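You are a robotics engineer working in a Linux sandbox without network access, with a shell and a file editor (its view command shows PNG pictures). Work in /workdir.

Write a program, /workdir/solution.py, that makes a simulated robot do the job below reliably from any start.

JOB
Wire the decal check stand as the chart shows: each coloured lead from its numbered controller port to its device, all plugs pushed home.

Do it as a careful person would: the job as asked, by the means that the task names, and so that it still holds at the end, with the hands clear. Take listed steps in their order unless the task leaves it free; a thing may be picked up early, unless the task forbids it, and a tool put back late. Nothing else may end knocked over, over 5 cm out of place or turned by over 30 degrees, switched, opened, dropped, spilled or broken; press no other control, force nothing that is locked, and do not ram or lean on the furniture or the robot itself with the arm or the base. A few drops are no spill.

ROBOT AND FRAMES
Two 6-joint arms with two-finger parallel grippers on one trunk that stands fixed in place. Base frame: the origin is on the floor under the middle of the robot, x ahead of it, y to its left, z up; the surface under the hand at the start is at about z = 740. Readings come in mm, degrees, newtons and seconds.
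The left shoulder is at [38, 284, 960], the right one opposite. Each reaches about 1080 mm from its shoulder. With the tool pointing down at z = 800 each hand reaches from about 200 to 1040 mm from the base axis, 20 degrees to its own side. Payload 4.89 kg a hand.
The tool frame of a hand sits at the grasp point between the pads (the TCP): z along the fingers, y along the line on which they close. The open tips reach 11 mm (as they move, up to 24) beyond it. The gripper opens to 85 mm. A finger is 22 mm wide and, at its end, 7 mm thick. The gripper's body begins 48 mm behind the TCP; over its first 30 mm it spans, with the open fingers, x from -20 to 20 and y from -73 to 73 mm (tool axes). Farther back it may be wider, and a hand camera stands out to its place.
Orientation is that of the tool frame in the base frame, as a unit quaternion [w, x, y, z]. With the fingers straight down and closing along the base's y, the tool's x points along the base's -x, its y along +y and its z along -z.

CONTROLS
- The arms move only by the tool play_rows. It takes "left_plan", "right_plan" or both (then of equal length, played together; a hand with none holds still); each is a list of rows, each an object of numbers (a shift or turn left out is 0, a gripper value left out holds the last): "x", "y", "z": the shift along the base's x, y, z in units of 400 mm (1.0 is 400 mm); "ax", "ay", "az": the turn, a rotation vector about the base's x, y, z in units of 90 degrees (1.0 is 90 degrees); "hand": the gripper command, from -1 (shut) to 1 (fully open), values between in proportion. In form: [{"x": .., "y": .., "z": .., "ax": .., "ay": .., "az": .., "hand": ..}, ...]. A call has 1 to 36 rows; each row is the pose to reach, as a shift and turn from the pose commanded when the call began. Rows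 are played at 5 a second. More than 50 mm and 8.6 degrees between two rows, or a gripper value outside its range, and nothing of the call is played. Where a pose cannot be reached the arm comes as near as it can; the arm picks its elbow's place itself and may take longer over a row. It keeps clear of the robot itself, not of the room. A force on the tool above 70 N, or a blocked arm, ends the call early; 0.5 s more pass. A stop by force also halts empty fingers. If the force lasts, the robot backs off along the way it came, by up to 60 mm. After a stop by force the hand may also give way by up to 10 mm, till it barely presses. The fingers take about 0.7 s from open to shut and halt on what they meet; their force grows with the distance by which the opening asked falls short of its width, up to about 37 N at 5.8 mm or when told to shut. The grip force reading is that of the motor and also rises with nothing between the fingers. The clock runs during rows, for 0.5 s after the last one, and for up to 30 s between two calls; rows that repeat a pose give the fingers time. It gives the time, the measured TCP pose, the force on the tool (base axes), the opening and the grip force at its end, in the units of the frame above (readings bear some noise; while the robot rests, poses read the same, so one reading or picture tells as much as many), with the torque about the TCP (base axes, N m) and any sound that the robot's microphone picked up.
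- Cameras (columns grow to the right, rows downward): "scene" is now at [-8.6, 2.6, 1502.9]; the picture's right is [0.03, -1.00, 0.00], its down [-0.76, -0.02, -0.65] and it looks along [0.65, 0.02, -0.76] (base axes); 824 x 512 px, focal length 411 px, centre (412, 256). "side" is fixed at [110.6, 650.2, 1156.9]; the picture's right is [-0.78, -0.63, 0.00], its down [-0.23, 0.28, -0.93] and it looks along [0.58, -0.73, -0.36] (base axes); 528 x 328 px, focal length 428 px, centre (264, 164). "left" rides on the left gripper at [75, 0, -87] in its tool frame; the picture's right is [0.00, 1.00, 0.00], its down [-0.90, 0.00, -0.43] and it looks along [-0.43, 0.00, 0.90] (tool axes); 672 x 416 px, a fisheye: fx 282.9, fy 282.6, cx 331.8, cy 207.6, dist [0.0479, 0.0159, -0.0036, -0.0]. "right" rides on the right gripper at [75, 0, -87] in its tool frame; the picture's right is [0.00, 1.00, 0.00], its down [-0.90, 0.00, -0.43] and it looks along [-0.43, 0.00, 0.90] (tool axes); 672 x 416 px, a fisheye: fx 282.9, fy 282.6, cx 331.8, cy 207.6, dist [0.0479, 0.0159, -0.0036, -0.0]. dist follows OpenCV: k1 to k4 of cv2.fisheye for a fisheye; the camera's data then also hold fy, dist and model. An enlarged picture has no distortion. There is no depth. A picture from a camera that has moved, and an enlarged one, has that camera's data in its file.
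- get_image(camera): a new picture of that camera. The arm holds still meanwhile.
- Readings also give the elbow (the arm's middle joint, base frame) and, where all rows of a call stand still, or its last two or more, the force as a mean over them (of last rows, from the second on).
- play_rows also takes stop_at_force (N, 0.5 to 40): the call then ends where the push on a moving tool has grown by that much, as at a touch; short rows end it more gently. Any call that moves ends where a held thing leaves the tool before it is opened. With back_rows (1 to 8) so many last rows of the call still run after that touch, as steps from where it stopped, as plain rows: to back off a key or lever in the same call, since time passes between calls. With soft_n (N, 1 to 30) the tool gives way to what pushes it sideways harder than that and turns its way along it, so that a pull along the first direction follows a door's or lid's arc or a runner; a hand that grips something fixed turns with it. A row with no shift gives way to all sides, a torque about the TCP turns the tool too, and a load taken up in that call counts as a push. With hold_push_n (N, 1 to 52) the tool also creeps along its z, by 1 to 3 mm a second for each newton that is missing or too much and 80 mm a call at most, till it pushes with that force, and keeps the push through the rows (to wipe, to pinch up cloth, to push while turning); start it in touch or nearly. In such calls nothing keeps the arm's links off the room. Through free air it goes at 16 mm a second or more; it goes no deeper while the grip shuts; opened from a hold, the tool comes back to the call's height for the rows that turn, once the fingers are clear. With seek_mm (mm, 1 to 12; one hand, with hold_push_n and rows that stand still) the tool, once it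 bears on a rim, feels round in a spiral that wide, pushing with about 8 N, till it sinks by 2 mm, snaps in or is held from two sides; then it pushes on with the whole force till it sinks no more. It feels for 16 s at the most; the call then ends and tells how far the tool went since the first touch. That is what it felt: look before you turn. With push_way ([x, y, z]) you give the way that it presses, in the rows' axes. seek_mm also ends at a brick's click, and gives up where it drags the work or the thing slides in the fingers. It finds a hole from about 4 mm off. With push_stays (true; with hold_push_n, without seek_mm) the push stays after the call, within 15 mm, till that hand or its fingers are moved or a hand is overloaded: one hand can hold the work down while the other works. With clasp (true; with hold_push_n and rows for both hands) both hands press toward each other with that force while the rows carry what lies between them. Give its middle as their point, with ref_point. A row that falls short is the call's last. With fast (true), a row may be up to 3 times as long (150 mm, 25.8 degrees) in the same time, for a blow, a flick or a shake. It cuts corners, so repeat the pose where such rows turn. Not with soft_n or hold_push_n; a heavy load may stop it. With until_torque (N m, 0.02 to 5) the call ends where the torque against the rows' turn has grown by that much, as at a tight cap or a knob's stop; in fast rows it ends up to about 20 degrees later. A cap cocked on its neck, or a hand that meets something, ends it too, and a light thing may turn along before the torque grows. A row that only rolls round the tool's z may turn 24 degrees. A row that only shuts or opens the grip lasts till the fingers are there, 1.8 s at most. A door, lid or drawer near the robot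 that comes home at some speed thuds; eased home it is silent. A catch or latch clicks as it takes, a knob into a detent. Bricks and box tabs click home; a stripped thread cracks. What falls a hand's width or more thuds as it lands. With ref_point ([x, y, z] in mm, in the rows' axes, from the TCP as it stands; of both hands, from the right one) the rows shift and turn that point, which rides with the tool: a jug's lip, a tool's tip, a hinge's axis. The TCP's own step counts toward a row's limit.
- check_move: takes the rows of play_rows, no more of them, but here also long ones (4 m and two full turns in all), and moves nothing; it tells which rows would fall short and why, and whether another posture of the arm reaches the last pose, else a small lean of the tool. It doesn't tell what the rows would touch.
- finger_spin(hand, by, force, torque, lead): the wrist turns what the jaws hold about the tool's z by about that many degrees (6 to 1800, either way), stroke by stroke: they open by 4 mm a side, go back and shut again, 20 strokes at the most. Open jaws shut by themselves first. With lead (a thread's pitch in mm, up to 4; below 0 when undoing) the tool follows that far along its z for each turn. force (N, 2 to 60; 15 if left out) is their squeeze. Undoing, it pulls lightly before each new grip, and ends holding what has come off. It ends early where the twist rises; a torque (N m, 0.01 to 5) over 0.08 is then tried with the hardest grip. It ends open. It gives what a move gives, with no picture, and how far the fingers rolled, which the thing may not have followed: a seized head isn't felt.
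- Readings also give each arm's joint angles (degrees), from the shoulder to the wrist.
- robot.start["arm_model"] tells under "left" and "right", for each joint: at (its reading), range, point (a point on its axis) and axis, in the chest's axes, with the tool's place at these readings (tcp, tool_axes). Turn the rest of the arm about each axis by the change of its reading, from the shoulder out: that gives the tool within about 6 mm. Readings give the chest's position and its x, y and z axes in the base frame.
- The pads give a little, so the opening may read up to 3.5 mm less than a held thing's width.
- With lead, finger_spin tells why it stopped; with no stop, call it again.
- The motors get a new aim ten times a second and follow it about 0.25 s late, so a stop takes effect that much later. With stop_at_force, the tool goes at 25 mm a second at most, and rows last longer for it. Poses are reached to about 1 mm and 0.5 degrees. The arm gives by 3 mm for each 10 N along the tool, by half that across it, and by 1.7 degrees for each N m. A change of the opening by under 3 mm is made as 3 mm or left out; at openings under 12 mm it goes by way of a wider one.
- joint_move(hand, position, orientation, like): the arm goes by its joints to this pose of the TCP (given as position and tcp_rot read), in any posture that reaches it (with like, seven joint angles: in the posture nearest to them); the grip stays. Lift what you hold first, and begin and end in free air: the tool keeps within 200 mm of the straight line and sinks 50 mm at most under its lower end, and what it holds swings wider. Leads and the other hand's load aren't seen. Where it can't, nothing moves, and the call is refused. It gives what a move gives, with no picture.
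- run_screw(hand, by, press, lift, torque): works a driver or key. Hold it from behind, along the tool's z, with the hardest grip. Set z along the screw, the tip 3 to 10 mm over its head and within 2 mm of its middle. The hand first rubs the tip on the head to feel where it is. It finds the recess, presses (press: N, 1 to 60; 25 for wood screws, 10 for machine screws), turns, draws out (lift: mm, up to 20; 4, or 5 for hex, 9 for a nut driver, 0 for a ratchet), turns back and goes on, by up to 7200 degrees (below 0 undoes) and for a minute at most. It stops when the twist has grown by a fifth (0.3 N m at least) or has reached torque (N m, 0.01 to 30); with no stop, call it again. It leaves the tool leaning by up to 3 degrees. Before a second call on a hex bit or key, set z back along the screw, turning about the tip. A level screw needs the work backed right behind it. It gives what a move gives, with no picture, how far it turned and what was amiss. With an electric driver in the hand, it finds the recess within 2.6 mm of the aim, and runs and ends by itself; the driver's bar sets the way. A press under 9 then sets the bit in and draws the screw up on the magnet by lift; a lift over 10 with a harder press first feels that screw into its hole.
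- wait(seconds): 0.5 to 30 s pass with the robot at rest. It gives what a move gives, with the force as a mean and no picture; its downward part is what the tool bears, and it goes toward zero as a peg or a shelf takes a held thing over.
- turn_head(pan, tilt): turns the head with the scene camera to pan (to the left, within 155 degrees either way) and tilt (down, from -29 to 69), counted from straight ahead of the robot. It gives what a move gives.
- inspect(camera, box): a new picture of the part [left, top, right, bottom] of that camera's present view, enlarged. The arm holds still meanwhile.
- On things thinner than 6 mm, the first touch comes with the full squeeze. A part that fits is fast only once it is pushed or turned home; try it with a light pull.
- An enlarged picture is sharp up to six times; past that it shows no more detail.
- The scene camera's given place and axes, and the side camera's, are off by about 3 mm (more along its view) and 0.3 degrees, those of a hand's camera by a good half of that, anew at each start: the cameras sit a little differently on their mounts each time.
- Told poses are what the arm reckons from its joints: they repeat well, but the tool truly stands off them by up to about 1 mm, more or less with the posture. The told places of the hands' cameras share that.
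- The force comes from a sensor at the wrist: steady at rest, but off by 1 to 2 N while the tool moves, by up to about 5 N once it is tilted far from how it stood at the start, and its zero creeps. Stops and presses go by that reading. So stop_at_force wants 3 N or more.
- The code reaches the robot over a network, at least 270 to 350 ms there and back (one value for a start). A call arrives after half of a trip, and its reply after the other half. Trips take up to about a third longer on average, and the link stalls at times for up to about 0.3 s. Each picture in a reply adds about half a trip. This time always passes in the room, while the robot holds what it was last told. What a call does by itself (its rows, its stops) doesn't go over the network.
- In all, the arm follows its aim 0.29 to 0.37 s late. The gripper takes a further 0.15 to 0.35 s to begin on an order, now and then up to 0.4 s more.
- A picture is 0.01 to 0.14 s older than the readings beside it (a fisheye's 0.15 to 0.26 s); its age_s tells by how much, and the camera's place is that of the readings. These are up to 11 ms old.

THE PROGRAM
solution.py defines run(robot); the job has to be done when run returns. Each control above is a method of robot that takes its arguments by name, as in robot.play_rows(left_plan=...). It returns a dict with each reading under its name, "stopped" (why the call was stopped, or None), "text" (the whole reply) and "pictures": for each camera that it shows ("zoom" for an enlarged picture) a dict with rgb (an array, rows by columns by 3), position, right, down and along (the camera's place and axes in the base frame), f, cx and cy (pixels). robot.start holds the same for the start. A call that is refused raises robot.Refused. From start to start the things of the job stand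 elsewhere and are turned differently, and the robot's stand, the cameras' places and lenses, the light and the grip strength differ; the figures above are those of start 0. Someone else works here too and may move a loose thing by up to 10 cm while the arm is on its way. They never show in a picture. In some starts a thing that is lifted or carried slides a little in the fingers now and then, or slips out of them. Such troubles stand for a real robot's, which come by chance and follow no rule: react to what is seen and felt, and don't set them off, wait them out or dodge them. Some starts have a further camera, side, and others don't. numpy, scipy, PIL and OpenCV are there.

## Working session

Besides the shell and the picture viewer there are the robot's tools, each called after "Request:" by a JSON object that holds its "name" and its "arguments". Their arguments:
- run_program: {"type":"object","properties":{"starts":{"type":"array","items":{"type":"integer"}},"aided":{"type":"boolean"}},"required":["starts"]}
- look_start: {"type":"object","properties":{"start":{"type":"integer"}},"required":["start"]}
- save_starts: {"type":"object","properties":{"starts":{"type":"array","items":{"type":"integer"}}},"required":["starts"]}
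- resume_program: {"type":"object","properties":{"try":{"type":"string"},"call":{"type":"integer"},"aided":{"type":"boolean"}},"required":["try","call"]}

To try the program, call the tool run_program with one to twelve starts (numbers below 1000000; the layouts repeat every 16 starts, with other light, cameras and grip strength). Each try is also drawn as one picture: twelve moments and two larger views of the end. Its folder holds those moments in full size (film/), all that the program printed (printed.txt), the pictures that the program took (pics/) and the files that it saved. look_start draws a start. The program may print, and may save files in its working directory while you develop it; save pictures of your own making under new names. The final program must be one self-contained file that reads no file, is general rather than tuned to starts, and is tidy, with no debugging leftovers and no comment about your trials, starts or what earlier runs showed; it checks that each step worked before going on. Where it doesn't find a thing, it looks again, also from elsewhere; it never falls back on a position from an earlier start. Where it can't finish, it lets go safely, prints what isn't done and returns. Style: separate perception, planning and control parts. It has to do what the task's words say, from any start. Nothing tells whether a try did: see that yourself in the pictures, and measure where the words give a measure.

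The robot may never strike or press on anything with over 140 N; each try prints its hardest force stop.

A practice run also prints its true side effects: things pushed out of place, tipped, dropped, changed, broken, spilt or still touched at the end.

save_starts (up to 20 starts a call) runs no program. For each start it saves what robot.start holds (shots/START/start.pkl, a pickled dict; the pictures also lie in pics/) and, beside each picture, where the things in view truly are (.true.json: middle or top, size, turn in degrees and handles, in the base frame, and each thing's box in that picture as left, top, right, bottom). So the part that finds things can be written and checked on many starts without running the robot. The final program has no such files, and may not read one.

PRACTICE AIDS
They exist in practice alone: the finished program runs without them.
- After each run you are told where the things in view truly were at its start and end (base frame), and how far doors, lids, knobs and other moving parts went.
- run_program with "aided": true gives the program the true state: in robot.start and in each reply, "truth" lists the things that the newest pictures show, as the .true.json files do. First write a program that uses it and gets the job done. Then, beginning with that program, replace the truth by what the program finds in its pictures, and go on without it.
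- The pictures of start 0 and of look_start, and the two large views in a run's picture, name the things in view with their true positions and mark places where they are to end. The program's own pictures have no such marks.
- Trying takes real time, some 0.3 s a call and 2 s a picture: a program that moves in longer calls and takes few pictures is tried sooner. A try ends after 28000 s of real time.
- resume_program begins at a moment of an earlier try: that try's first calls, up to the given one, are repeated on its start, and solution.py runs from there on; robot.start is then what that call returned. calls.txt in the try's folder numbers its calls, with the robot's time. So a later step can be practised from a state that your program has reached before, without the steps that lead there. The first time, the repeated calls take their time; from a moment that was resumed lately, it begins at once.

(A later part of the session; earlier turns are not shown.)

```bash
cd /workdir; cat src/c_plugs.py; cat dbg.py; cat ed.py; cat lg.sh
```

```text
# ---------------------------------------------------------------------------- perception: plugs and cords

@dataclass(eq=False)
class Plug:
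    colour: str
    kind: Kind
    place: np.ndarray           # the middle of its body
    axes: np.ndarray            # rows: towards its nose, left, up
    score: float = 0.0

    @property
    def yaw(self):
        return yaw_of(self.axes[0])

    @property
    def tip(self):
        return self.place + (BODY_LENGTH / 2 + self.kind.nose) * self.axes[0]

    @property
    def tail(self):
        return self.place - (BODY_LENGTH / 2 + SLEEVE_LENGTH) * self.axes[0]


@lru_cache(maxsize=None)
def plug_parts(kind):
    """The corners of a plug's convex parts (body, sleeve, start of the cord, nose) in its own axes."""
    angles = np.linspace(0, 2 * np.pi, 16, endpoint=False)

    def rings(*sections):
        return np.vstack([np.c_[np.full(16, x), r * np.cos(angles), r * np.sin(angles)] for x, r in sections])

    end, radius = BODY_LENGTH / 2, BODY_HEIGHT / 2
    if kind.flat:
        ball = rings(*((3 * np.sin(a), 3 * np.cos(a)) for a in np.radians([-90, -60, -30, 0, 30, 60, 90])))
        body = np.vstack([ball + corner for corner in block_corners(
            np.zeros(3), 0, (3 - end, end - 3), (3 - kind.width / 2, kind.width / 2 - 3), (3 - radius, radius - 3))])
    else:
        body = rings((end, radius), (1.7 - end, radius), (0.5 - end, radius - 0.5), (-end, radius - 1.7))
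    tail, half = -end - SLEEVE_LENGTH, 6.0 if kind.flat else 2.8
    return (body, rings((-end, 4.5), (tail, 3.0)), rings((tail, CORD_WIDTH / 2), (tail - 20, CORD_WIDTH / 2)),
            block_corners(np.zeros(3), 0, (end, end + kind.nose), (-half, half), (-2.5, 2.5)))


def draw_plug(sheet, eye, plug, with_nose=False):
    """How much of each cell of the sheet the plug covers, as seen from `eye`."""
    fine = 3
    image = np.zeros((sheet.shape[0] * fine, sheet.shape[1] * fine), np.uint8)
    for part in plug_parts(plug.kind)[:None if with_nose else -1]:
        rows, cols = sheet.cell(sheet.behind(plug.place + part @ plug.axes, eye))
        corners = np.round((np.c_[cols, rows] * fine + fine // 2) * 16).astype(np.int32)
        cv2.fillConvexPoly(image, cv2.convexHull(corners), 255, shift=4)
    return cv2.resize(image, sheet.shape[::-1], interpolation=cv2.INTER_AREA).astype(np.float32) / 255


def match_plug(likeness, sheet, eye, guess, reach, blur):
    """The guess shifted along the sheet, by `reach` (ahead, aside) at most, to where it fits best."""
    normal = np.cross(sheet.first, sheet.second)
    aside = unit(np.cross(normal, guess.axes[0]))
    frame = sheet.behind(guess.place, eye), np.cross(aside, normal), aside
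    span = np.array([[-40.0, 30.0], [-20.0, 20.0]])
    inner = Sheet(*frame, *span, sheet.step)
    outer = Sheet(*frame, *(span + np.outer(reach, [-1, 1])), sheet.step)
    shape = draw_plug(inner, eye, guess)
    outline = shape - cv2.GaussianBlur(shape, (0, 0), blur / sheet.step, borderType=cv2.BORDER_REPLICATE)
    patch = sheet.read(likeness, outer.points())
    scores = (cv2.matchTemplate(patch, outline / np.sum(outline * shape), cv2.TM_CCORR)
              * cv2.matchTemplate(patch, shape / shape.sum(), cv2.TM_CCORR))
    row, col = np.unravel_index(scores.argmax(), scores.shape)
    return replace(guess, place=guess.place + outer.point(row, col) - inner.corner, score=float(scores[row, col]))


@dataclass(eq=False)
class LooseEnd:
    """A plug that isn't plugged in, its half of the cord, and the leads that lie on that."""
    plug: Plug
    cord: np.ndarray
    crossings: list = ()

    def stump(self, length):
        return replace(self, cord=self.cord[:int(length / CORD_STEP)])


class Obstacles:
    """The cells of a level sheet over which something lies or hangs, in layers.

    "all" is everything, "plugs" what the fingers can't stay above, "raised" the fast cords that they could catch.
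    """

    def __init__(self, sheet, **layers):
        self.sheet, self.layers = sheet, {name: layer.astype(np.float32) for name, layer in layers.items()}
        self.clearance = cv2.distanceTransform((~layers["all"]).astype(np.uint8), cv2.DIST_L2, 3) * sheet.step

    def area(self, place, yaw, ahead, aside, layer="all"):
        points = level_sheet(place, yaw, ahead, aside, 1.0).points()
        return int(np.sum(self.sheet.read(self.layers[layer], points) > 0.5))

    def distance(self, points):
        return self.sheet.read(self.clearance, points, outside=50.0)


class TableView:
    """The leads in front of the stand as one picture shows them on a level sheet."""

    def __init__(self, picture, sheet, stand, least_gap=-6.0):
        self.eye, self.sheet, self.stand = picture.position, sheet, stand
        self.known = []         # the loose plugs, whose grey noses can't be told by their colour
        points = sheet.points()
        image = picture.sample(points)
        seen = ndimage.minimum_filter(image.max(2) > 12, 5) & (stand.gap(points) > least_gap)
        image = cv2.GaussianBlur(image, (0, 0), 0.6)
        grey = np.median(image[seen], axis=0) if seen.any() else np.ones(3)
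        self.likeness = colour_likeness(image, grey)
        for likeness in self.likeness.values():
            likeness *= seen & (self.wide(likeness) < 0.1)
        tinted = ndimage.maximum_filter(sum(self.likeness.values()), 3) > 0.2
        self.likeness["white"] = self.whiteness(image.mean(2), seen & ~tinted) * (image.mean(2) > 0.85 * grey.mean())
        self.leads = np.minimum(sum(self.likeness.values()), 1)

    def wide(self, image):
        """The image without the bright things that are as narrow as plugs."""
        return cv2.morphologyEx(image, cv2.MORPH_OPEN, np.ones((self.sheet.cells(36),) * 2))

    def whiteness(self, grey, plain):
        """Narrow things that are brighter than the table round them (0..1); `plain` is what has no hue."""
        stride = self.sheet.cells(4)
        coarse = np.where(ndimage.minimum_filter(plain, self.sheet.cells(5)), grey, 255)[::stride, ::stride]
        table = cv2.resize(ndimage.median_filter(coarse, int(64 / stride / self.sheet.step) | 1), grey.shape[::-1])
        table = np.maximum(table, self.wide(grey))
        expected = np.minimum(0.16 * table, np.maximum(0.6 * (255 - table), 6))
        return np.clip(((grey - table) / (expected + 1e-3) - 0.3) / 0.5, 0, 1) * plain

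    def match(self, guess, turns, reach):
        """The best fit near a guess; another lead's cord may lie on a part of the plug."""
        evidence = 0.7 * self.likeness[guess.colour] + 0.3 * self.leads
        return max((match_plug(evidence, self.sheet, self.eye, replace(guess, axes=level_axes(guess.yaw + turn)),
                               reach, 3.0) for turn in turns), key=lambda plug: plug.score)

    def plugs(self, colour, kind):
        """The plugs of one colour, the clearest first."""
        size = self.sheet.cells(11)
        filled = cv2.GaussianBlur(cv2.blur(self.likeness[colour], (size, size)), (0, 0), 2.5 / self.sheet.step)
        found = []
        for _ in range(5):
            row, col = np.unravel_index(filled.argmax(), filled.shape)
            if filled[row, col] < 0.45:
                break
            cv2.circle(filled, (int(col), int(row)), self.sheet.cells(8), 0, -1)
            rough = self.match(Plug(colour, kind, self.sheet.point(row, col), level_axes(0)), range(0, 360, 15), (16, 5))
            plug = self.match(rough, [way + turn for way in (0, 180) for turn in range(-12, 13, 3)], (8, 3))
            if plug.score > 0.15 and all(np.linalg.norm(plug.place - other.place) > 11 for other in found):
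                found.append(plug)
                filled[ndimage.maximum_filter(draw_plug(self.sheet, self.eye, plug) > 0, 5)] = 0
        return sorted(found, key=lambda plug: -plug.score)

    def follow(self, colour, start, yaw, length, doubt=2.0):
        """The points of a cord on the sheet, from near `start` on, as far as it can be seen."""
        own = cv2.GaussianBlur(self.likeness[colour], (0, 0), 1.0 / self.sheet.step)
        evidence = np.maximum(own, 0.4 * self.leads)
        turns = np.arange(-24.0, 25.0, 6.0)
        offsets = np.arange(-doubt, doubt + 0.5)
        paths = self.sheet.behind(start, self.eye) + offsets[:, None, None] * heading(yaw + 90)
        yaws, scores = np.full(len(offsets), float(yaw)), -0.05 * np.abs(offsets)
        for _ in range(int(length / CORD_STEP)):
            parents = np.repeat(np.arange(len(yaws)), len(turns))
            scores = (scores[:, None] - 0.25 * (turns / 24) ** 2).ravel()
            yaws = (yaws[:, None] + turns).ravel()
            ends = paths[parents, -1] + CORD_STEP * heading(yaws)
            scores += self.sheet.read(evidence, ends)
            order = np.argsort(-scores)
            states = np.round(np.c_[ends[:, :2], yaws / 12]) @ [1e7, 1e3, 1]
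            kept = order[np.sort(np.unique(states[order], return_index=True)[1])[:120]]
            paths = np.concatenate([paths[parents[kept]], ends[kept, None]], axis=1)
            yaws, scores = yaws[kept], scores[kept]
        seen = np.r_[0, np.flatnonzero(self.sheet.read(own, paths[0]) > 0.3)]
        lost = np.flatnonzero(np.diff(seen) * CORD_STEP > 34)
        return paths[0, :seen[lost[0] if len(lost) else -1] + 1]

    def cord(self, plug, length=CORD_LENGTH / 2):
        return self.follow(plug.colour, plug.tail, plug.yaw + 180, length)

    def touches(self, colours, points):
        """At which of the points a lead of one of these colours passes."""
        likeness = sum((self.likeness[colour] for colour in colours), np.zeros(self.sheet.shape))
        return self.sheet.read(cv2.blur(likeness, (self.sheet.cells(13),) * 2), points) > 0.16

    def on_table(self, cord):
        """Where the points of a traced cord are, if it lies flat."""
        return level_sheet((TABLE_Z + CORD_WIDTH / 2) * UP, 0, (0, 0), (0, 0), 1).behind(cord, self.eye)

    def crossings(self, plug, cord):
        """Where other leads lie on a plug or its cord: (how far behind the plug's tail, their colour)."""
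        colour, body = plug.colour, BODY_LENGTH + SLEEVE_LENGTH - 4
        line, marks = np.vstack([plug.tail + body * plug.axes[0], cord]), np.r_[-body, np.arange(len(cord)) * CORD_STEP]
        along = np.arange(marks[0], marks[-1] + 1)
        points = np.stack([np.interp(along, marks, axis) for axis in line.T], axis=-1)
        hidden = self.sheet.read(ndimage.maximum_filter(self.likeness[colour], self.sheet.cells(2)), points) < 0.5
        found = []
        for other in set(COLOURS) - {colour}:
            over = hidden & self.touches([other], points) & (self.sheet.read(self.likeness[other], points) > 0.4)
            found += [(distance, other) for distance in along[over & ~np.r_[over[1:], False]]]
        return sorted(found)

    def hidden_end(self, plug):
        """A guess at the lead's other end, from where the cord of this plug is last seen; or None."""
        cord = self.cord(plug, CORD_LENGTH)[::-1]
        unseen = CORD_LENGTH - len(cord) * CORD_STEP
        if unseen > CORD_LENGTH / 2:
            return None
        axes = level_axes(yaw_of(cord[0] - cord[6]))
        place = cord[0] + (unseen + SLEEVE_LENGTH + BODY_LENGTH / 2) * axes[0]
        return LooseEnd(replace(plug, place=place, axes=axes, score=0.0), cord[:len(cord) // 2])

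    def loose_ends(self):
        """For each colour that has free ports, the loose ends that are seen or guessed."""
        stand, loose = self.stand, {}
        taken = [self.sheet.behind(stand.home(port).place, self.eye) for port in stand.ports if port.done]
        for colour in filter(stand.free, COLOURS):
            free = stand.free(colour)
            plugs = [plug for plug in self.plugs(colour, free[0].kind)
                     if all(np.linalg.norm(place - plug.place) > 20 for place in taken)][:len(free)]
            ends = [LooseEnd(plug, cord, self.crossings(plug, cord)) for plug, cord in zip(plugs, map(self.cord, plugs))]
            if len(free) == 1 and not ends:
                ends += filter(None, [self.hidden_end(stand.home(stand.seated(colour)[0]))])
            if ends:
                loose[colour] = ends
                self.known += plugs
        return loose

    def lines(self, lines, width):
        image = np.zeros(self.sheet.shape, np.uint8)
        cells = [np.round(np.c_[self.sheet.cell(line)[::-1]]).astype(np.int32) for line in lines]
        return cv2.polylines(image, cells, False, 1, self.sheet.cells(width)) > 0

    def obstacles(self, *ends):
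        """All that may lie or hang in the fingers' way, but for these ends of one lead."""
        sheet = self.sheet
        plugs = sum(draw_plug(sheet, self.eye, end.plug, True) for end in ends) > 0.5
        mine = self.lines([end.cord for end in ends], 8) | ndimage.maximum_filter(plugs, sheet.cells(5))
        alike = (self.likeness[ends[0].plug.colour] > 0.2) | (self.likeness["white"] > 0.2)
        things = ndimage.binary_opening((self.leads > 0.4) & ~(mine & alike), np.ones((int(2 / sheet.step),) * 2))
        noses = self.lines([[other.place, other.tip - 2 * other.axes[0]] for other in self.known if other.score > 0.25
                            and all(np.linalg.norm(other.place - end.plug.place) > 9 for end in ends)], 4)
        hanging = things & (sum(self.likeness[c] * bool(self.stand.seated(c)) for c in COLOURS) > 0.3)
        points = sheet.points()
        sag = np.clip((self.stand.gap(points) - 60) / 110, 0, 1)
        disc = cv2.getStructuringElement(cv2.MORPH_ELLIPSE, (sheet.cells(10),) * 2)
        bulky = (cv2.morphologyEx(things.astype(np.uint8), cv2.MORPH_OPEN, disc) > 0) | (noses & ~mine)
        blocked, raised = bulky.copy(), hanging & ndimage.maximum_filter(plugs, 3)
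        for height in np.arange(2.0, PORT_HEIGHT + 1, 3.5):
            points[..., 2] = TABLE_Z + height
            mask = things if height < 10 else hanging
            there = sheet.read(mask.astype(np.float32), sheet.behind(points, self.eye)) > 0.5
            blocked |= there & (height <= PORT_HEIGHT - 17 * sag)
            raised |= there & (10 < height) & (np.abs(height - PORT_HEIGHT + 4 + 26 * sag) < 4)
        return Obstacles(sheet, all=blocked, plugs=bulky, raised=raised)


def find_held_plug(picture, guess):
    """The plug between the fingers, by its edges; it may have slid or tipped in their plane."""
    sheet = Sheet(guess.place, guess.axes[0], guess.axes[1], (-56, 46), (-24, 24), 0.25)
    image = cv2.GaussianBlur(picture.sample(sheet.points()), (0, 0), 1.0)
    if guess.colour == "white":
        strength = np.log(image.mean(2) + 10) / 0.03
    else:
        chroma = np.ptp(image, axis=2) * colour_likeness(image, np.percentile(image, 70, axis=(0, 1)))[guess.colour]
        strength = np.log(chroma + 25) / 0.15
    edges = np.tanh(strength - cv2.GaussianBlur(strength, (0, 0), 0.8 / sheet.step))
    edges[np.abs((sheet.points() - guess.place) @ guess.axes[1]) > guess.kind.width / 2 - 1.5] = 0
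    fits = []
    for pitch in np.arange(-30, 31, 1.0):
        axes = Rotation.from_rotvec(-pitch * guess.axes[1], degrees=True).apply(guess.axes)
        plug = match_plug(0.5 + edges / 2, sheet, picture.position, replace(guess, axes=axes), (12, 1), 0.8)
        doubt = (pitch / 60) ** 2 + (np.linalg.norm(plug.place - guess.place) / 25) ** 2
        fits.append((plug.score * (1 - doubt), plug))
    return max(fits, key=lambda fit: fit[0])[1]


# ---- development only
import pickle as _pickle
np.set_printoptions(precision=1, suppress=True, linewidth=250)
_state = {"n": 0, "t": 0.0, "f": None, "pics": []}
def log(*a):
    if _state["f"] is None: _state["f"] = open("log.txt", "a")
    print("%d t%.0f" % (_state["n"], _state["t"]), *a, file=_state["f"], flush=True)
_print = print
def print(*a, **k):
    if "file" not in k: log("PRINT", *a)
    _print(*a, **k)
_call = Body.call
def _logged(self, name, **k):
    r = _call(self, name, **k)
    _state["n"] += 1; _state["t"] = r.get("time", _state["t"])
    extra = [l[:150] for l in r["text"].split("\n") if not l.startswith(("left", "right", "chest", "head", "time", "scene", "zoom"))]
    if name == "play_rows":
        hs = [h for h in HANDS if h + "_plan" in k]
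        log("  .", len(k[hs[0] + "_plan"]), *[(r[h + "_position"], r[h + "_contact_force"], r[h + "_gripper_width"]) for h in hs], *extra)
    if name in ("get_image", "inspect"):
        _state["pics"].append((_state["n"], k, {h: (self.readings[h + "_position"], self.readings[h + "_tcp_rot"]) for h in HANDS}, dict(self.camera_errors), r.get("truth")))
        _pickle.dump(_state["pics"], open("pics.pkl", "wb"))
    return r
Body.call = _logged
_run = run
def run(robot):
    job = Job(robot)
    try:
        job.work()
    finally:
        if job.stand: _pickle.dump(dict(middle=job.stand.middle, yaw=job.stand.yaw, ports=[(p.name, p.kind.name, p.place, p.seen_by, p.colour) for p in job.stand.ports]), open("stand.pkl", "wb"))
def sub(p,*pairs):
    p='/workdir/src/'+p; s=open(p).read()
    for a,b in pairs:
        if isinstance(a,tuple):
            assert s.count(a[0])==1,(p,a[0],s.count(a[0]))
            i=s.index(a[0]); s=s[:i]+b+s[s.index(a[1],i):]
        else:
            assert s.count(a)==1,(p,a,s.count(a))
            s=s.replace(a,b)
    open(p,'w').write(s)
# lg.sh run [width] [filter]
grep -vE "   \. " runs/$1/log.txt | sed -E 's/([0-9]\.[0-9])[0-9]+/\1/g; s/ from the left//; s/controller //; s/ +/ /g; s/\[ /[/g; s/Trying again: //; s/ 747\. ?\]/]/; s/the commanded.*//; s/, which is not.*//; s/\. /  /g; s/ +/ /g' | awk '/ order /{o=""; for(i=4;i<=NF;i++)o=o substr($i,1,1); next} /STEP/{printf "\n%s ",o} /down/&&!/\[.* -[0-9]/{next} {if(!/STEP/){$2=""; if(!/PRINT|close|pinch/)$1=""}; printf "%s|",$0}' | sed -E 's/ +/ /g; s/ t[0-9]+ STEP//; s/ ?\| ?/|/g; s/\[[-0-9. ]*\] (-?[0-9]+ 0\.[0-9])\|grasp/\1|grasp/; s/held \[[^]]*\]/h/g; s/down \[[^]]* -?0\.[0-9]* ?\]\|//g' | grep -E "${3:-.}" | cut -c1-${2:-400}; echo
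```

```bash
cd /workdir; grep -n -B3 -A26 "push False" runs/015_start141/log.txt | cut -c1-210 | head -90
```

```text
163-137 t398   . 4 ([811.6, -365.2, 787.2], [-0.4, -0.3, 0.2], 13.9)
164-138 t405   . 10 ([824.0, -364.6, 789.3], [-1.8, -0.4, 0.4], 13.9) the right tool went since the first touch: [7.5, -0.3, 2.6] stopped in row 10 (right hand): it sank and bears again, or is held from two sid
165-139 t405 held [-0.  -0.2  0. ] 0.19 1.0
166:139 t405 push False -2.1 -9
167-140 t407   . 2 ([821.8, -364.1, 788.0], [-0.2, -0.5, -0.2], 13.9)
168-141 t410   . 10 ([822.5, -364.3, 788.1], [-27.4, -2.4, 5.7], 13.9)
169-142 t412   . 3 ([821.9, -363.9, 788.2], [-1.1, 2.1, -2.4], 13.9)
170-143 t412 held [-0.  0. -0.] 0.2 1.0
171:143 t412 push False -2.6 -1
172-144 t415   . 5 ([807.0, -365.9, 789.1], [0.2, -0.3, 0.5], 13.9)
173-145 t415 held [ 0.   0.5 -0. ] 0.2 -1.0
174-146 t417   . 3 ([811.3, -366.0, 788.5], [-0.3, -0.1, 0.3], 13.9)
175-147 t424   . 10 ([823.8, -364.5, 789.3], [-1.2, -0.4, 0.3], 13.9) the right tool went since the first touch: [8.5, 1.1, 1.8] stopped in row 10 (right hand): it sank and bears again, or is held from two side
176-148 t424 held [-0.5 -0.5  0. ] 0.2 1.0
177:148 t424 push False -1.7 -8
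178-149 t427   . 2 ([822.0, -364.5, 788.1], [-1.9, 0.0, 1.1], 13.9)
179-150 t430   . 10 ([823.1, -364.4, 788.5], [-26.1, -2.4, 7.6], 13.9)
180-151 t431   . 3 ([822.6, -364.4, 788.3], [0.2, 2.3, -4.3], 13.9)
181-152 t431 held [ 0.5  0.2 -0. ] 0.19 0.0
182:152 t431 push False -2.3 -1
183-153 t434   . 5 ([806.5, -365.6, 788.3], [0.5, -0.7, 0.8], 13.9)
184-154 t446   . 16 ([719.8, -539.8, 791.8], [0.4, -0.4, 0.4], 13.9)
185-155 t449   . 8 ([719.1, -539.9, 767.7], [-0.1, -0.3, 0.5], 13.9)
186-155 t449 PRINT Trying again: the orange plug didn't go into device 4 from the left.
187-156 t450   . 4 ([719.5, -539.6, 766.8], [0.1, -0.2, 0.7], 24.4)
188-157 t457   . 12 ([719.4, -539.7, 917.1], [-0.1, -0.4, -0.3], 24.4)
189-158 t460   . 9 ([520.1, -579.2, 1119.5], [0.5, -0.3, 0.3], 24.4)
190-159 t460 order orange blue white yellow
191-159 t460 STEP orange device 4 from the left [ 713.9 -534.2  747. ] -66 0.75
192-160 t465   . 10 ([713.4, -532.7, 855.4], [-0.3, -0.7, 0.1], 85.2)
193-161 t465 close [2.6 1.3 0. ] -3 0.86
194-161 t465 grasp True 0.1
195-162 t469   . 7 ([715.3, -528.7, 800.7], [0.4, -0.5, 0.6], 21.6)
196-163 t472   . 11 ([715.0, -528.7, 764.6], [0.4, -0.6, 0.8], 21.6)
197-164 t474   . 4 ([715.1, -528.8, 764.7], [0.5, -0.4, 0.5], 13.9)
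198-164 t474 width 13.9
199-165 t486   . 17 ([798.5, -364.1, 786.9], [0.0, -0.1, 1.0], 13.7)
200-166 t486 held [-0.7  0.5  0. ] 0.21 0.0
201-167 t489   . 2 ([802.7, -364.3, 784.6], [-0.1, 0.0, 0.4], 13.7)
202-168 t497   . 10 ([815.5, -364.6, 787.8], [-1.7, -0.1, 0.2], 13.7) the right tool went since the first touch: [8.4, -0.5, 2.1] heard: snap stopped in row 10 (right hand): it sank and bears again, or is held 
203-169 t497 held [-0.  -0.2  0. ] 0.22 -0.0
204-169 t497 push True 0.8 -4
205-170 t499   . 4 ([816.2, -364.6, 787.4], [-0.2, -0.6, 0.2], 23.2)
206-171 t502   . 5 ([816.2, -364.7, 832.3], [0.5, -0.2, -0.3], 23.2)
207-172 t506   . 14 ([520.1, -579.6, 1119.6], [0.7, -0.8, 0.4], 23.2)
208-173 t506 order blue white yellow
```

```bash
cd /workdir; cat runs/01[345]_*/log.txt | grep -E " push " | awk '{print $4,$5}' | sort | uniq -c | sort -k2,2 -k3,3n | awk '{printf "%s %s x%s; ",$2,$3,$1}'; echo;  cat runs/01[45]_*/log.txt | grep -E " check " | awk '{print $NF}' | sort -n | uniq -c | awk '{printf "%s x%s; ",$2,$1}'; echo; cat runs/01[45]_*/log.txt | grep PRINT | cut -d' ' -f4- | cut -c1-70 | sed -E 's/[0-9.]+/N/g' | sort | uniq -c
```

```text
False -15.9 x1; False -14.3 x1; False -7.3 x1; False -6.8 x1; False -6.3 x1; False -6.2 x1; False -5.3 x1; False -5.1 x2; False -4.7 x1; False -4.1 x3; False -4.0 x1; False -3.5 x1; False -3.3 x1; False -3.0 x1; False -2.8 x1; False -2.6 x2; False -2.5 x1; False -2.4 x1; False -2.3 x1; False -2.1 x1; False -1.9 x1; False -1.7 x1; False -0.9 x1; False -0.8 x2; False 0.3 x1; False 25.8 x1; True -1.4 x1; True -1.3 x2; True -1.1 x2; True -1.0 x1; True -0.8 x1; True -0.7 x5; True -0.6 x2; True -0.5 x2; True -0.4 x4; True -0.3 x3; True -0.2 x7; True -0.1 x12; True -0.0 x2; True 0.0 x2; True 0.1 x9; True 0.2 x12; True 0.3 x17; True 0.4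 x8; True 0.5 x11; True 0.6 x18; True 0.7 x16; True 0.8 x19; True 0.9 x18; True 1.0 x21; True 1.1 x36; True 1.2 x22; True 1.3 x26; True 1.4 x28; True 1.5 x25; True 1.6 x18; True 1.7 x11; True 1.8 x8; True 1.9 x14; True 2.0 x3; True 2.1 x4; True 2.2 x5; True 2.3 x3; True 2.4 x3; True 2.5 x4; True 2.6 x2; True 2.9 x1; True 3.0 x1; True 3.2 x1; True 3.3 x1; True 3.7 x1; True 3.8 x1; 
-12.0 x1; -2.5 x4; -2.0 x6; -1.5 x30; -1.0 x68; -0.5 x77; -0.0 x22; 0.0 x28; 0.5 x24; 1.0 x9; 1.5 x4; 2.0 x1; 3.5 x1; 12.0 x1; 
     22 All leads are plugged inN
     11 Trying again: something lies in the fingers' wayN
      3 Trying again: stopped in row N (right hand): the force on the tool cha
      1 Trying again: the blue plug didn't go into controller port N
      1 Trying again: the fingers stopped at N mm, which is not what they w
      1 Trying again: the fingers stopped at N mm, which is not what they we
      1 Trying again: the orange plug didn't go into device N from the leftN
      2 Trying again: the yellow plug didn't go into controller port N
```

```bash
cd /workdir; sed -n 150,166p runs/015_start141/log.txt | cut -c1-220; echo; for r in runs/01[345]_*; do grep -H -B1 -A3 -E "push False (-0\.[0-9]|0\.|25)" $r/log.txt | cut -c1-200; done; grep -H -B4 -A6 -E "check .* (-?12\.0|3\.5|2\.0)$" runs/01[45]_*/log.txt | cut -c1-200
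```

```text
127 t364   . 5 ([816.8, -189.0, 832.6], [0.3, -0.1, -0.7], 24.4)
128 t368   . 16 ([520.3, -579.8, 1119.7], [0.1, -0.3, 0.2], 24.4)
129 t368 order orange blue white yellow
129 t368 STEP orange device 4 from the left [ 718.9 -544.1  747. ] -60 0.78
130 t373   . 9 ([718.4, -543.2, 856.0], [0.2, -0.8, 0.0], 85.2)
131 t373 close [3.3 1.3 0. ] 0 0.91
131 t373 grasp True 0.0
132 t378   . 7 ([720.1, -538.5, 800.5], [0.2, -0.4, 1.0], 26.4)
133 t381   . 11 ([720.9, -538.8, 765.6], [0.1, -0.4, 1.0], 26.4)
134 t383   . 4 ([720.9, -538.8, 765.6], [0.1, -0.6, 0.8], 13.9)
134 t383 width 13.9
135 t395   . 18 ([798.4, -364.1, 787.1], [-0.1, -0.6, 0.2], 13.9)
136 t395 held [ 9.7  0.7 -0.5] 0.19 -3.0
137 t398   . 4 ([811.6, -365.2, 787.2], [-0.4, -0.3, 0.2], 13.9)
138 t405   . 10 ([824.0, -364.6, 789.3], [-1.8, -0.4, 0.4], 13.9) the right tool went since the first touch: [7.5, -0.3, 2.6] stopped in row 10 (right hand): it sank and bears again, or is held from two sides; the comman
139 t405 held [-0.  -0.2  0. ] 0.19 1.0
139 t405 push False -2.1 -9

runs/013_start20/log.txt-395 t1164 held [0.5 1.  0. ] 0.06 -0.0
runs/013_start20/log.txt:395 t1164 push False -0.8 -10
runs/013_start20/log.txt-396 t1166   . 4 ([867.0, 267.7, 801.3], [0.5, 0.4, 1.3], 27.6)
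runs/013_start20/log.txt-397 t1169   . 5 ([867.3, 267.6, 846.0], [0.5, 0.6, 0.4], 27.6)
runs/013_start20/log.txt-398 t1173   . 15 ([520.2, 560.2, 1119.8], [0.2, 0.1, 0.3], 27.6)
--
runs/013_start20/log.txt-731 t2122 held [-10.5   1.    5.8] 0.04 -10.0
runs/013_start20/log.txt:731 t2122 push False 25.8 -7
runs/013_start20/log.txt-732 t2125   . 4 ([868.4, 271.4, 798.1], [0.0, -0.1, 0.3], 27.9) stops so far: 1, the hardest at 70 N
runs/013_start20/log.txt-733 t2128   . 5 ([869.1, 271.5, 843.0], [0.3, -0.2, 0.2], 27.9) stops so far: 1, the hardest at 70 N
runs/013_start20/log.txt-734 t2132   . 15 ([520.0, 560.3, 1119.3], [0.2, 0.0, 0.8], 27.9) stops so far: 1, the hardest at 70 N
--
runs/013_start20/log.txt-781 t2264 held [ 0.  -0.5 -0. ] 0.19 5.0
runs/013_start20/log.txt:781 t2264 push False 0.3 -1
runs/013_start20/log.txt-782 t2267   . 4 ([867.0, 270.0, 791.0], [-0.4, 0.0, 0.8], 27.9) stops so far: 1, the hardest at 70 N
runs/013_start20/log.txt-783 t2270   . 5 ([866.7, 270.2, 835.7], [0.2, 0.4, 0.6], 27.9) stops so far: 1, the hardest at 70 N
runs/013_start20/log.txt-784 t2274   . 15 ([519.9, 559.7, 1120.7], [0.5, 0.1, 0.5], 27.9) stops so far: 1, the hardest at 70 N
runs/013_start45/log.txt-257 t834 held [-0.5  0.3  0. ] 0.18 4.0
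runs/013_start45/log.txt:257 t834 push False -0.8 -8
runs/013_start45/log.txt-258 t838   . 4 ([824.2, -366.2, 789.1], [-0.5, 0.2, 1.2], 23.8)
runs/013_start45/log.txt-259 t840   . 5 ([824.0, -366.0, 807.3], [-4.0, 0.2, 6.4], 23.8) stopped in row 3 (right hand): the force on the tool changed by as much as was asked; the commanded pose now li
runs/013_start45/log.txt-259 t840 caught [-4.   0.2  6.4]
runs/013_start69/log.txt-109 t325 held [ 0.7 -0.  -0.1] 0.14 -2.0
runs/013_start69/log.txt:109 t325 push False -0.9 -5
runs/013_start69/log.txt-110 t328   . 4 ([863.8, -359.4, 789.2], [0.4, 0.3, -0.4], 23.7)
runs/013_start69/log.txt-111 t331   . 5 ([863.6, -359.3, 833.6], [0.2, 0.0, -0.7], 23.7)
runs/013_start69/log.txt-112 t335   . 14 ([518.3, -579.7, 1119.9], [0.7, -0.1, -1.2], 23.7)
runs/014_start125/log.txt-156 t458   . 8 ([712.4, -447.9, 826.3], [0.3, 0.1, -0.5], 14.0) stopped in row 5 (right hand): the force on the tool changed by as much as was asked; the commanded pose now l
runs/014_start125/log.txt-156 t458 PRINT Trying again: stopped in row 5 (right hand): the force on the tool changed by as much as was asked; the commanded pose now lies on the row's line, as far along
runs/014_start125/log.txt-157 t460   . 10 ([519.7, -579.9, 1120.3], [0.3, 0.4, -0.4], 0.0) heard: pop, thud
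runs/014_start125/log.txt-159 t464   . 11 ([793.3, -556.0, 878.6], [0.6, -0.1, -0.1], 85.1)
runs/014_start125/log.txt:160 t464 check red device 6 from the left 0.0 -12.0
runs/014_start125/log.txt-161 t468   . 11 ([519.7, -579.8, 1120.2], [0.4, 0.4, 0.1], 85.1)
runs/014_start125/log.txt-162 t468 order orange red blue white yellow
runs/014_start125/log.txt-162 t468 STEP orange device 4 from the left [ 787.6 -479.4  747. ] -12 0.73
runs/014_start125/log.txt-163 t473   . 11 ([786.3, -478.7, 855.8], [0.5, 0.2, 0.0], 85.1)
runs/014_start125/log.txt-164 t473 close [-0.7 -0.9  0. ] 0 0.84
runs/014_start125/log.txt-164 t473 grasp False 7.7
--
runs/014_start125/log.txt-360 t1116   . 4 ([621.9, -240.6, 800.7], [0.9, 0.0, -0.7], 23.5)
runs/014_start125/log.txt-361 t1124   . 12 ([622.4, -240.9, 950.4], [0.6, 0.0, -0.6], 23.5)
runs/014_start125/log.txt-362 t1127   . 14 ([520.1, -580.5, 1120.0], [0.7, 0.3, -0.6], 23.5)
runs/014_start125/log.txt-364 t1132   . 15 ([792.4, -191.2, 877.8], [0.8, 0.0, 0.1], 84.8)
runs/014_start125/log.txt:365 t1132 check orange controller port 4 0.0 12.0
runs/014_start125/log.txt-366 t1136   . 15 ([519.8, -580.1, 1119.2], [0.5, 0.7, -0.7], 84.8)
runs/014_start125/log.txt-367 t1136 order orange yellow
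runs/014_start125/log.txt-367 t1136 STEP orange controller port 4 [ 759.3 -176.9  747. ] 0 0.81
runs/014_start125/log.txt-368 t1142   . 15 ([758.0, -177.0, 855.5], [0.4, 0.1, 0.2], 84.8)
runs/014_start125/log.txt-369 t1142 close [ 0.5 -0.5  0. ] 3 0.84
runs/014_start125/log.txt-369 t1142 grasp True 0.0
--
runs/014_start125/log.txt-437 t1332   . 2 ([789.9, -72.3, 880.9], [0.4, -0.6, -0.7], 85.1)
runs/014_start125/log.txt-438 t1332 check yellow controller port 1 0.77 -2.5
runs/014_start125/log.txt-439 t1337   . 17 ([519.3, -580.3, 1121.7], [0.8, 0.6, -0.6], 85.1)
runs/014_start125/log.txt-440 t1342   . 17 ([793.4, 24.9, 877.5], [0.4, -0.8, 1.2], 85.1)
runs/014_start125/log.txt:441 t1342 check blue device 3 from the left 0.28 2.0
runs/014_start125/log.txt-442 t1344   . 7 ([814.3, 24.9, 824.7], [1.4, -0.4, 1.8], 26.9)
runs/014_start125/log.txt-443 t1347   . 11 ([813.9, 24.8, 795.7], [0.8, -0.5, 2.0], 26.9) stopped in row 10 (left hand): the force on the tool changed by as much as was asked; the commanded pose now l
runs/014_start125/log.txt-443 t1347 down [ 0.1  0.1 -6.9]
runs/014_start125/log.txt-443 t1347 PRINT Trying again: something lies in the fingers' way.
runs/014_start125/log.txt-444 t1349   . 4 ([814.0, 24.7, 796.0], [1.4, -0.5, 1.5], 36.7)
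runs/014_start125/log.txt-445 t1356   . 12 ([814.1, 24.8, 946.0], [0.7, -1.1, 1.6], 36.7)
--
runs/014_start125/log.txt-463 t1380   . 2 ([791.4, -71.8, 879.0], [0.8, -0.5, -0.5], 85.1)
runs/014_start125/log.txt-464 t1380 check yellow controller port 1 0.77 -2.5
runs/014_start125/log.txt-465 t1385   . 17 ([519.8, -580.3, 1120.1], [0.5, -0.1, -0.3], 85.1)
runs/014_start125/log.txt-466 t1389   . 17 ([793.5, 24.9, 877.9], [1.1, -1.8, 1.1], 85.1)
runs/014_start125/log.txt:467 t1389 check blue device 3 from the left 0.34 3.5
runs/014_start125/log.txt-468 t1392   . 7 ([813.1, 25.0, 825.0], [1.6, -0.9, 1.8], 27.2)
runs/014_start125/log.txt-469 t1395   . 11 ([812.5, 24.9, 789.3], [0.6, -0.8, 1.3], 27.2)
runs/014_start125/log.txt-469 t1395 down [0. 0. 0.]
runs/014_start125/log.txt-470 t1398   . 4 ([812.9, 25.8, 789.1], [0.6, 1.7, 2.0], 17.9)
runs/014_start125/log.txt-470 t1398 width 17.9
runs/014_start125/log.txt-471 t1401   . 10 ([816.6, 25.0, 790.1], [-26.9, 3.9, 7.7], 17.9)
```

```bash
cd /workdir; grep -H -E "PRINT.*(left the fingers|fingers stopped|tipped)|thud" runs/0{09,10,11,12,13,14,15}_*/log.txt | sed -E 's/runs\///; s/\/log.txt//; s/, which.*//; s/\(\[.*\], / /' | cut -c1-150 | head -70
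```

```text
011_start0:272 t817 PRINT Trying again: the fingers stopped at 0.0 mm
011_start13:206 t620 PRINT Trying again: the fingers stopped at 0.0 mm
011_start13:228 t693 PRINT Trying again: the fingers stopped at 4.8 mm
013_start16:114 t321 PRINT Trying again: the fingers stopped at 21.6 mm
013_start16:123 t351 PRINT Trying again: the fingers stopped at 21.3 mm
013_start20:712 t2067 PRINT Trying again: the fingers stopped at 2.9 mm
013_start20:740 t2145 PRINT Trying again: the fingers stopped at 2.9 mm
013_start20:753 t2181 PRINT Trying again: the fingers stopped at 22.8 mm
013_start21:288 t956 PRINT Trying again: the fingers stopped at 0.0 mm
013_start53:409 t1260 PRINT Trying again: the fingers stopped at 14.1 mm
013_start53:418 t1287 PRINT Trying again: the fingers stopped at 14.1 mm
013_start53:427 t1314 PRINT Trying again: the fingers stopped at 14.1 mm
013_start53:457 t1406 PRINT Trying again: the fingers stopped at 14.1 mm
013_start53:466 t1432 PRINT Trying again: the fingers stopped at 14.1 mm
013_start53:485 t1490 PRINT Trying again: the fingers stopped at 14.1 mm
013_start53:504 t1547 PRINT Trying again: the fingers stopped at 14.1 mm
013_start53:523 t1605 PRINT Trying again: the fingers stopped at 14.1 mm
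013_start53:542 t1663 PRINT Trying again: the fingers stopped at 14.1 mm
013_start53:561 t1720 PRINT Trying again: the fingers stopped at 14.1 mm
013_start53:590 t1808 PRINT Trying again: the fingers stopped at 14.1 mm
013_start53:599 t1836 PRINT Trying again: the fingers stopped at 14.1 mm
013_start53:618 t1893 PRINT Trying again: the fingers stopped at 14.1 mm
013_start53:637 t1950 PRINT Trying again: the fingers stopped at 14.1 mm
013_start53:656 t2007 PRINT Trying again: the fingers stopped at 14.1 mm
013_start53:693 t2120 PRINT Trying again: the fingers stopped at 14.1 mm
013_start53:712 t2179 PRINT Trying again: the fingers stopped at 14.1 mm
013_start53:731 t2237 PRINT Trying again: the fingers stopped at 14.1 mm
013_start53:750 t2295 PRINT Trying again: the fingers stopped at 14.1 mm
013_start53:769 t2352 PRINT Trying again: the fingers stopped at 14.1 mm
013_start53:788 t2410 PRINT Trying again: the fingers stopped at 14.1 mm
014_start125:157 t460   . 10  0.0) heard: pop, thud
015_start157:250 t784 PRINT Trying again: the fingers stopped at 7.9 mm
015_start165:202 t607 PRINT Trying again: the fingers stopped at 19.5 mmgrep: runs/010_*/log.txt: No such file or directory
```

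```bash
cd /workdir; awk '$1>=372 && $1<=420' runs/013_start53/log.txt | cut -c1-190; ls runs/013_start53/pics | awk -F_ '$1>395 && $1<412' | grep png; ls *.py; cat x1.py | head -40
```

```text
372 t1157   . 4 ([842.7, 221.4, 880.3], [0.0, 0.9, 0.2], 85.1)
373 t1157 check white device 2 from the left 0.75 1.0
374 t1160   . 4 ([842.7, 317.0, 880.1], [0.0, 0.8, 0.2], 85.1)
375 t1160 check yellow device 1 from the left 0.47 0.5
376 t1164   . 13 ([518.7, 560.4, 1121.0], [0.3, 1.5, 0.1], 85.1)
377 t1164 order blue
377 t1164 STEP blue device 3 from the left [867.2 153.9 747. ] -12 0.2
378 t1169   . 16 ([864.9, 155.1, 857.0], [0.3, 1.5, 0.5], 85.1)
379 t1169 close [-2.7  0.4  0. ] 3 0.34
379 t1169 grasp False 7.28
379 t1169 SHIFT 0 -12 [-74.1  11.7   0. ] 3.0 5.4
380 t1172   . 7 ([851.0, 157.2, 805.6], [-0.1, 0.6, 0.7], 23.2)
381 t1176   . 11 ([851.2, 156.8, 770.1], [0.3, 0.5, 0.7], 23.2)
381 t1176 down [0. 0. 0.]
382 t1178   . 4 ([850.2, 156.6, 770.3], [-3.0, -0.4, 0.8], 14.1)
382 t1178 width 14.1
383 t1180   . 21 ([829.9, 159.2, 772.0], [1.0, -1.8, 0.6], 14.1) stopped in row 9 (left hand): the force on the tool changed by as much as was asked; the commanded pose now lies on the row's
383 t1180 slid [-51.5   8.8  -1.9] 14.1
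384 t1182   . 3 ([836.8, 159.2, 770.8], [0.0, -1.3, 0.7], 14.1)
385 t1184   . 4 ([837.2, 159.5, 770.9], [0.5, 1.6, 0.6], 23.9)
386 t1191   . 12 ([836.4, 159.1, 920.4], [0.5, 1.8, -0.1], 23.9)
387 t1195   . 15 ([519.6, 560.6, 1119.5], [0.3, 0.9, 0.1], 23.9)
388 t1195 order blue
388 t1195 STEP blue device 3 from the left [856.1 159.1 747. ] -12 0.28
389 t1201   . 16 ([854.8, 160.3, 855.6], [-0.1, 1.1, 0.5], 85.1)
390 t1201 close [-3.  -1.6  0. ] 0 0.31
390 t1201 grasp False 2.76
390 t1201 SHIFT 9 -55 [-89.3  11.    0. ] 3.4 5.8
391 t1205   . 11 ([803.4, 187.9, 800.0], [0.1, 1.5, 0.4], 15.2)
392 t1208   . 11 ([803.6, 187.6, 768.6], [0.2, 1.4, 2.5], 15.2) stopped in row 11 (left hand): the force on the tool changed by as much as was asked; the commanded pose now lies on the row's
392 t1208 down [-0.2 -0.9 -3.8]
392 t1208 PRINT Trying again: something lies in the fingers' way.
393 t1210   . 4 ([803.6, 187.6, 768.6], [0.1, 1.2, 0.9], 25.3)
394 t1217   . 12 ([803.6, 187.3, 917.5], [-0.2, 1.0, 0.1], 25.3)
395 t1221   . 14 ([519.6, 560.0, 1119.7], [0.4, 1.2, 0.4], 25.3)
396 t1221 order blue
396 t1221 STEP blue device 3 from the left [859.7 160.4 747. ] -9 0.28
397 t1226   . 16 ([858.7, 160.3, 855.3], [-0.2, 1.7, 0.9], 85.1)
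398 t1226 close [-2.1 -2.5  0. ] 0 0.29
398 t1226 grasp False 2.49
398 t1226 SHIFT 7 -50 [-85.    1.5   0. ] 2.6 5.2
399 t1230   . 11 ([810.2, 177.0, 800.6], [-0.1, 1.3, 0.7], 15.2)
400 t1233   . 11 ([810.3, 177.2, 772.0], [-0.2, 1.1, 0.1], 15.2) stopped in row 10 (left hand): the force on the tool changed by as much as was asked; the commanded pose now lies on the row'
400 t1233 down [ 0.2 -0.  -7.2]
400 t1233 PRINT Trying again: something lies in the fingers' way.
401 t1235   . 4 ([810.3, 177.0, 772.5], [-0.7, 0.7, -0.1], 25.3)
402 t1242   . 12 ([810.8, 177.1, 922.9], [-0.2, 1.7, -0.1], 25.3)
403 t1246   . 14 ([520.1, 559.6, 1119.8], [-0.1, 0.8, 0.3], 25.3)
404 t1246 order blue
404 t1246 STEP blue device 3 from the left [863.  165.3 747. ] -6 0.28
405 t1252   . 16 ([862.0, 165.0, 856.0], [0.0, 1.6, 0.0], 84.7)
406 t1252 close [-1.8 -1.2  0. ] 0 0.33
406 t1252 grasp True 0.65
407 t1255   . 7 ([857.4, 164.4, 804.5], [-0.5, 0.8, 0.7], 29.6)
408 t1258   . 11 ([857.4, 164.5, 769.4], [0.0, 1.5, 0.2], 29.6)
408 t1258 down [0. 0. 0.]
409 t1260   . 4 ([857.4, 164.5, 768.4], [0.2, 1.2, 0.4], 14.1)
409 t1260 width 14.1
409 t1260 PRINT Trying again: the fingers stopped at 14.1 mm, which is not what they were to take.
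410 t1262   . 4 ([857.5, 164.7, 768.4], [-0.2, 1.4, 0.5], 23.9)
411 t1269   . 12 ([856.5, 164.8, 918.5], [0.5, 1.4, 0.2], 23.9)
412 t1273   . 15 ([519.2, 559.9, 1120.2], [0.3, 0.9, -0.2], 23.9)
413 t1273 order blue
413 t1273 STEP blue device 3 from the left [864.  166.3 747. ] -6 0.27
414 t1278   . 16 ([862.1, 166.9, 856.3], [0.3, 1.5, 0.9], 84.7)
415 t1278 close [-2.9 -1.2  0. ] 3 0.34
415 t1278 grasp True 0.65
416 t1282   . 7 ([856.5, 165.3, 805.1], [0.3, 1.5, 0.5], 30.4)
417 t1285   . 11 ([857.0, 165.3, 769.0], [0.1, 1.6, 0.7], 30.4)
417 t1285 down [0. 0. 0.]
418 t1287   . 4 ([857.0, 165.3, 769.1], [0.1, 1.4, 1.0], 14.1)
418 t1287 width 14.1
418 t1287 PRINT Trying again: the fingers stopped at 14.1 mm, which is not what they were to take.
419 t1289   . 4 ([857.0, 165.3, 769.2], [-0.2, 1.6, 0.7], 23.9)
420 t1296   . 12 ([856.3, 165.7, 919.0], [-0.5, 1.4, -0.1], 23.9)
397_right.png
399_right.png
402_right.png
404_right.png
406_right.png
408_right.png
_m.py
base.py
dbg.py
dev.py
e1.py
e2.py
e3.py
e4.py
ed.py
ends.py
ex.py
firsts.py
geo.py
hv.py
mk.py
sheet.py
solution.py
t1.py
t10.py
t11.py
t12.py
t13.py
t14.py
t2.py
t3.py
t4.py
t5.py
t6.py
t7.py
t8.py
t9.py
x1.py

def mkbody(robot):
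    b=Body.__new__(Body); b.robot=robot; b.readings=dict(robot.wait(seconds=0.5))
    b.aims={h:b.measured(h) for h in HANDS}; b.poses={h:Pose(np.zeros(3),0.0) for h in HANDS}
    b.camera_errors={c:np.zeros(3) for c in ("scene",*HANDS)}
    for h in HANDS: b.take_over(h)
    return b
def run(robot):
    import re
    b=mkbody(robot)
    def rows(hand,poses):
        position, rotation = b.aims[hand]
        return [dict(zip(("x","y","z","ax","ay","az"),map(float,np.r_[(p.position-position)/400,(p.rotation*rotation.inv()).as_rotvec(degrees=True)/90]))) for p in poses]
    for hand,y,z,yaw in (("right",-420,765,0),("right",-420,765,60),("right",-420,765,-60),("right",-420,856,0),("right",-420,940,0),("right",-250,765,0),("right",-250,856,0),("right",-100,765,0),("right",0,765,0),("right",100,765,0),("right",-550,765,0)):
        xs=np.arange(500,199,-20)
        r=robot.check_move(**{hand+"_plan":rows(hand,[Pose(np.array([x,y,z],float),yaw) for x in xs])})
        t=[l for l in r["text"].split("\n") if "row" in l]
        m=re.search(r"row (\d+)",t[0]) if t else None
        _print(hand,y,z,yaw,xs[int(m.group(1))-1] if m else None,(t or [""])[0][:170])
```

```bash
cd /workdir; cat runs/*/log.txt | grep -oE "stopped in row [0-9]+ \([a-z]+ hand\): .{0,70}" | sed -E 's/stopped in row [0-9]+ \([a-z]+ hand\): //' | sort | uniq -c | sort -rn | head -20; grep -H -iE "left the|no longer|slipp" runs/*/log.txt | cut -c1-200 | head; echo; for r in runs/01[345]_*; do grep -H -E "held \[ ?-?([4-9]|1[0-9])\." $r/log.txt | cut -c1-100; done | head -40
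```

```text
    802 it sank and bears again, or is held from two sides; the commanded pose
    218 the force on the tool changed by as much as was asked; the commanded p
      2 the held thing left the tool; the commanded pose is now the measured o
      2 the force on the tool passed its limit at 70 N (the readings are from 
      2 the force on the tool passed its limit at 106 N (the readings are from
      2 the arm was blocked (arm near the other arm); the commanded pose is no
runs/013_start20/log.txt:458 t1314   . 4 ([795.4, 287.6, 768.8], [-3.9, 0.9, -0.1], 17.7) stopped in row 2 (left hand): the held thing left the tool; the commanded pose is now the measured one
runs/013_start69/log.txt:183 t566   . 4 ([777.4, 133.1, 768.6], [0.5, -0.2, -0.3], 18.9) stopped in row 4 (right hand): the held thing left the tool; the commanded pose is now the measured one

runs/013_start20/log.txt:392 t1148 held [-6.  -1.   0.3] 0.06 8.0
runs/013_start20/log.txt:728 t2111 held [-5.2 -1.   0.3] 0.08 -26.0
runs/013_start20/log.txt:731 t2122 held [-10.5   1.    5.8] 0.04 -10.0
runs/013_start45/log.txt:254 t824 held [ 8.7  0.5 -0.5] 0.2 -2.0
runs/013_start69/log.txt:189 t600 held [-4.7  1.   0.3] 0.2 -2.0
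runs/014_start120/log.txt:120 t367 held [ 4.2 -0.5 -0.2] 0.14 -4.0
runs/014_start124/log.txt:261 t818 held [-5.5 -0.   0.3] 0.18 11.0
runs/015_start141/log.txt:136 t395 held [ 9.7  0.7 -0.5] 0.19 -3.0
runs/015_start144/log.txt:161 t461 held [-4.7 -0.   0.2] 0.19 1.0
runs/015_start144/log.txt:229 t702 held [ 5.2 -0.2 -0.3] 0.15 -10.0
runs/015_start144/log.txt:259 t792 held [12.   1.  -0.6] 0.1 12.0
runs/015_start144/log.txt:363 t1171 held [-5.  -0.5  0.3] 0.16 1.0
runs/015_start148/log.txt:264 t810 held [-6.5  0.5  0.3] 0.19 3.0
```

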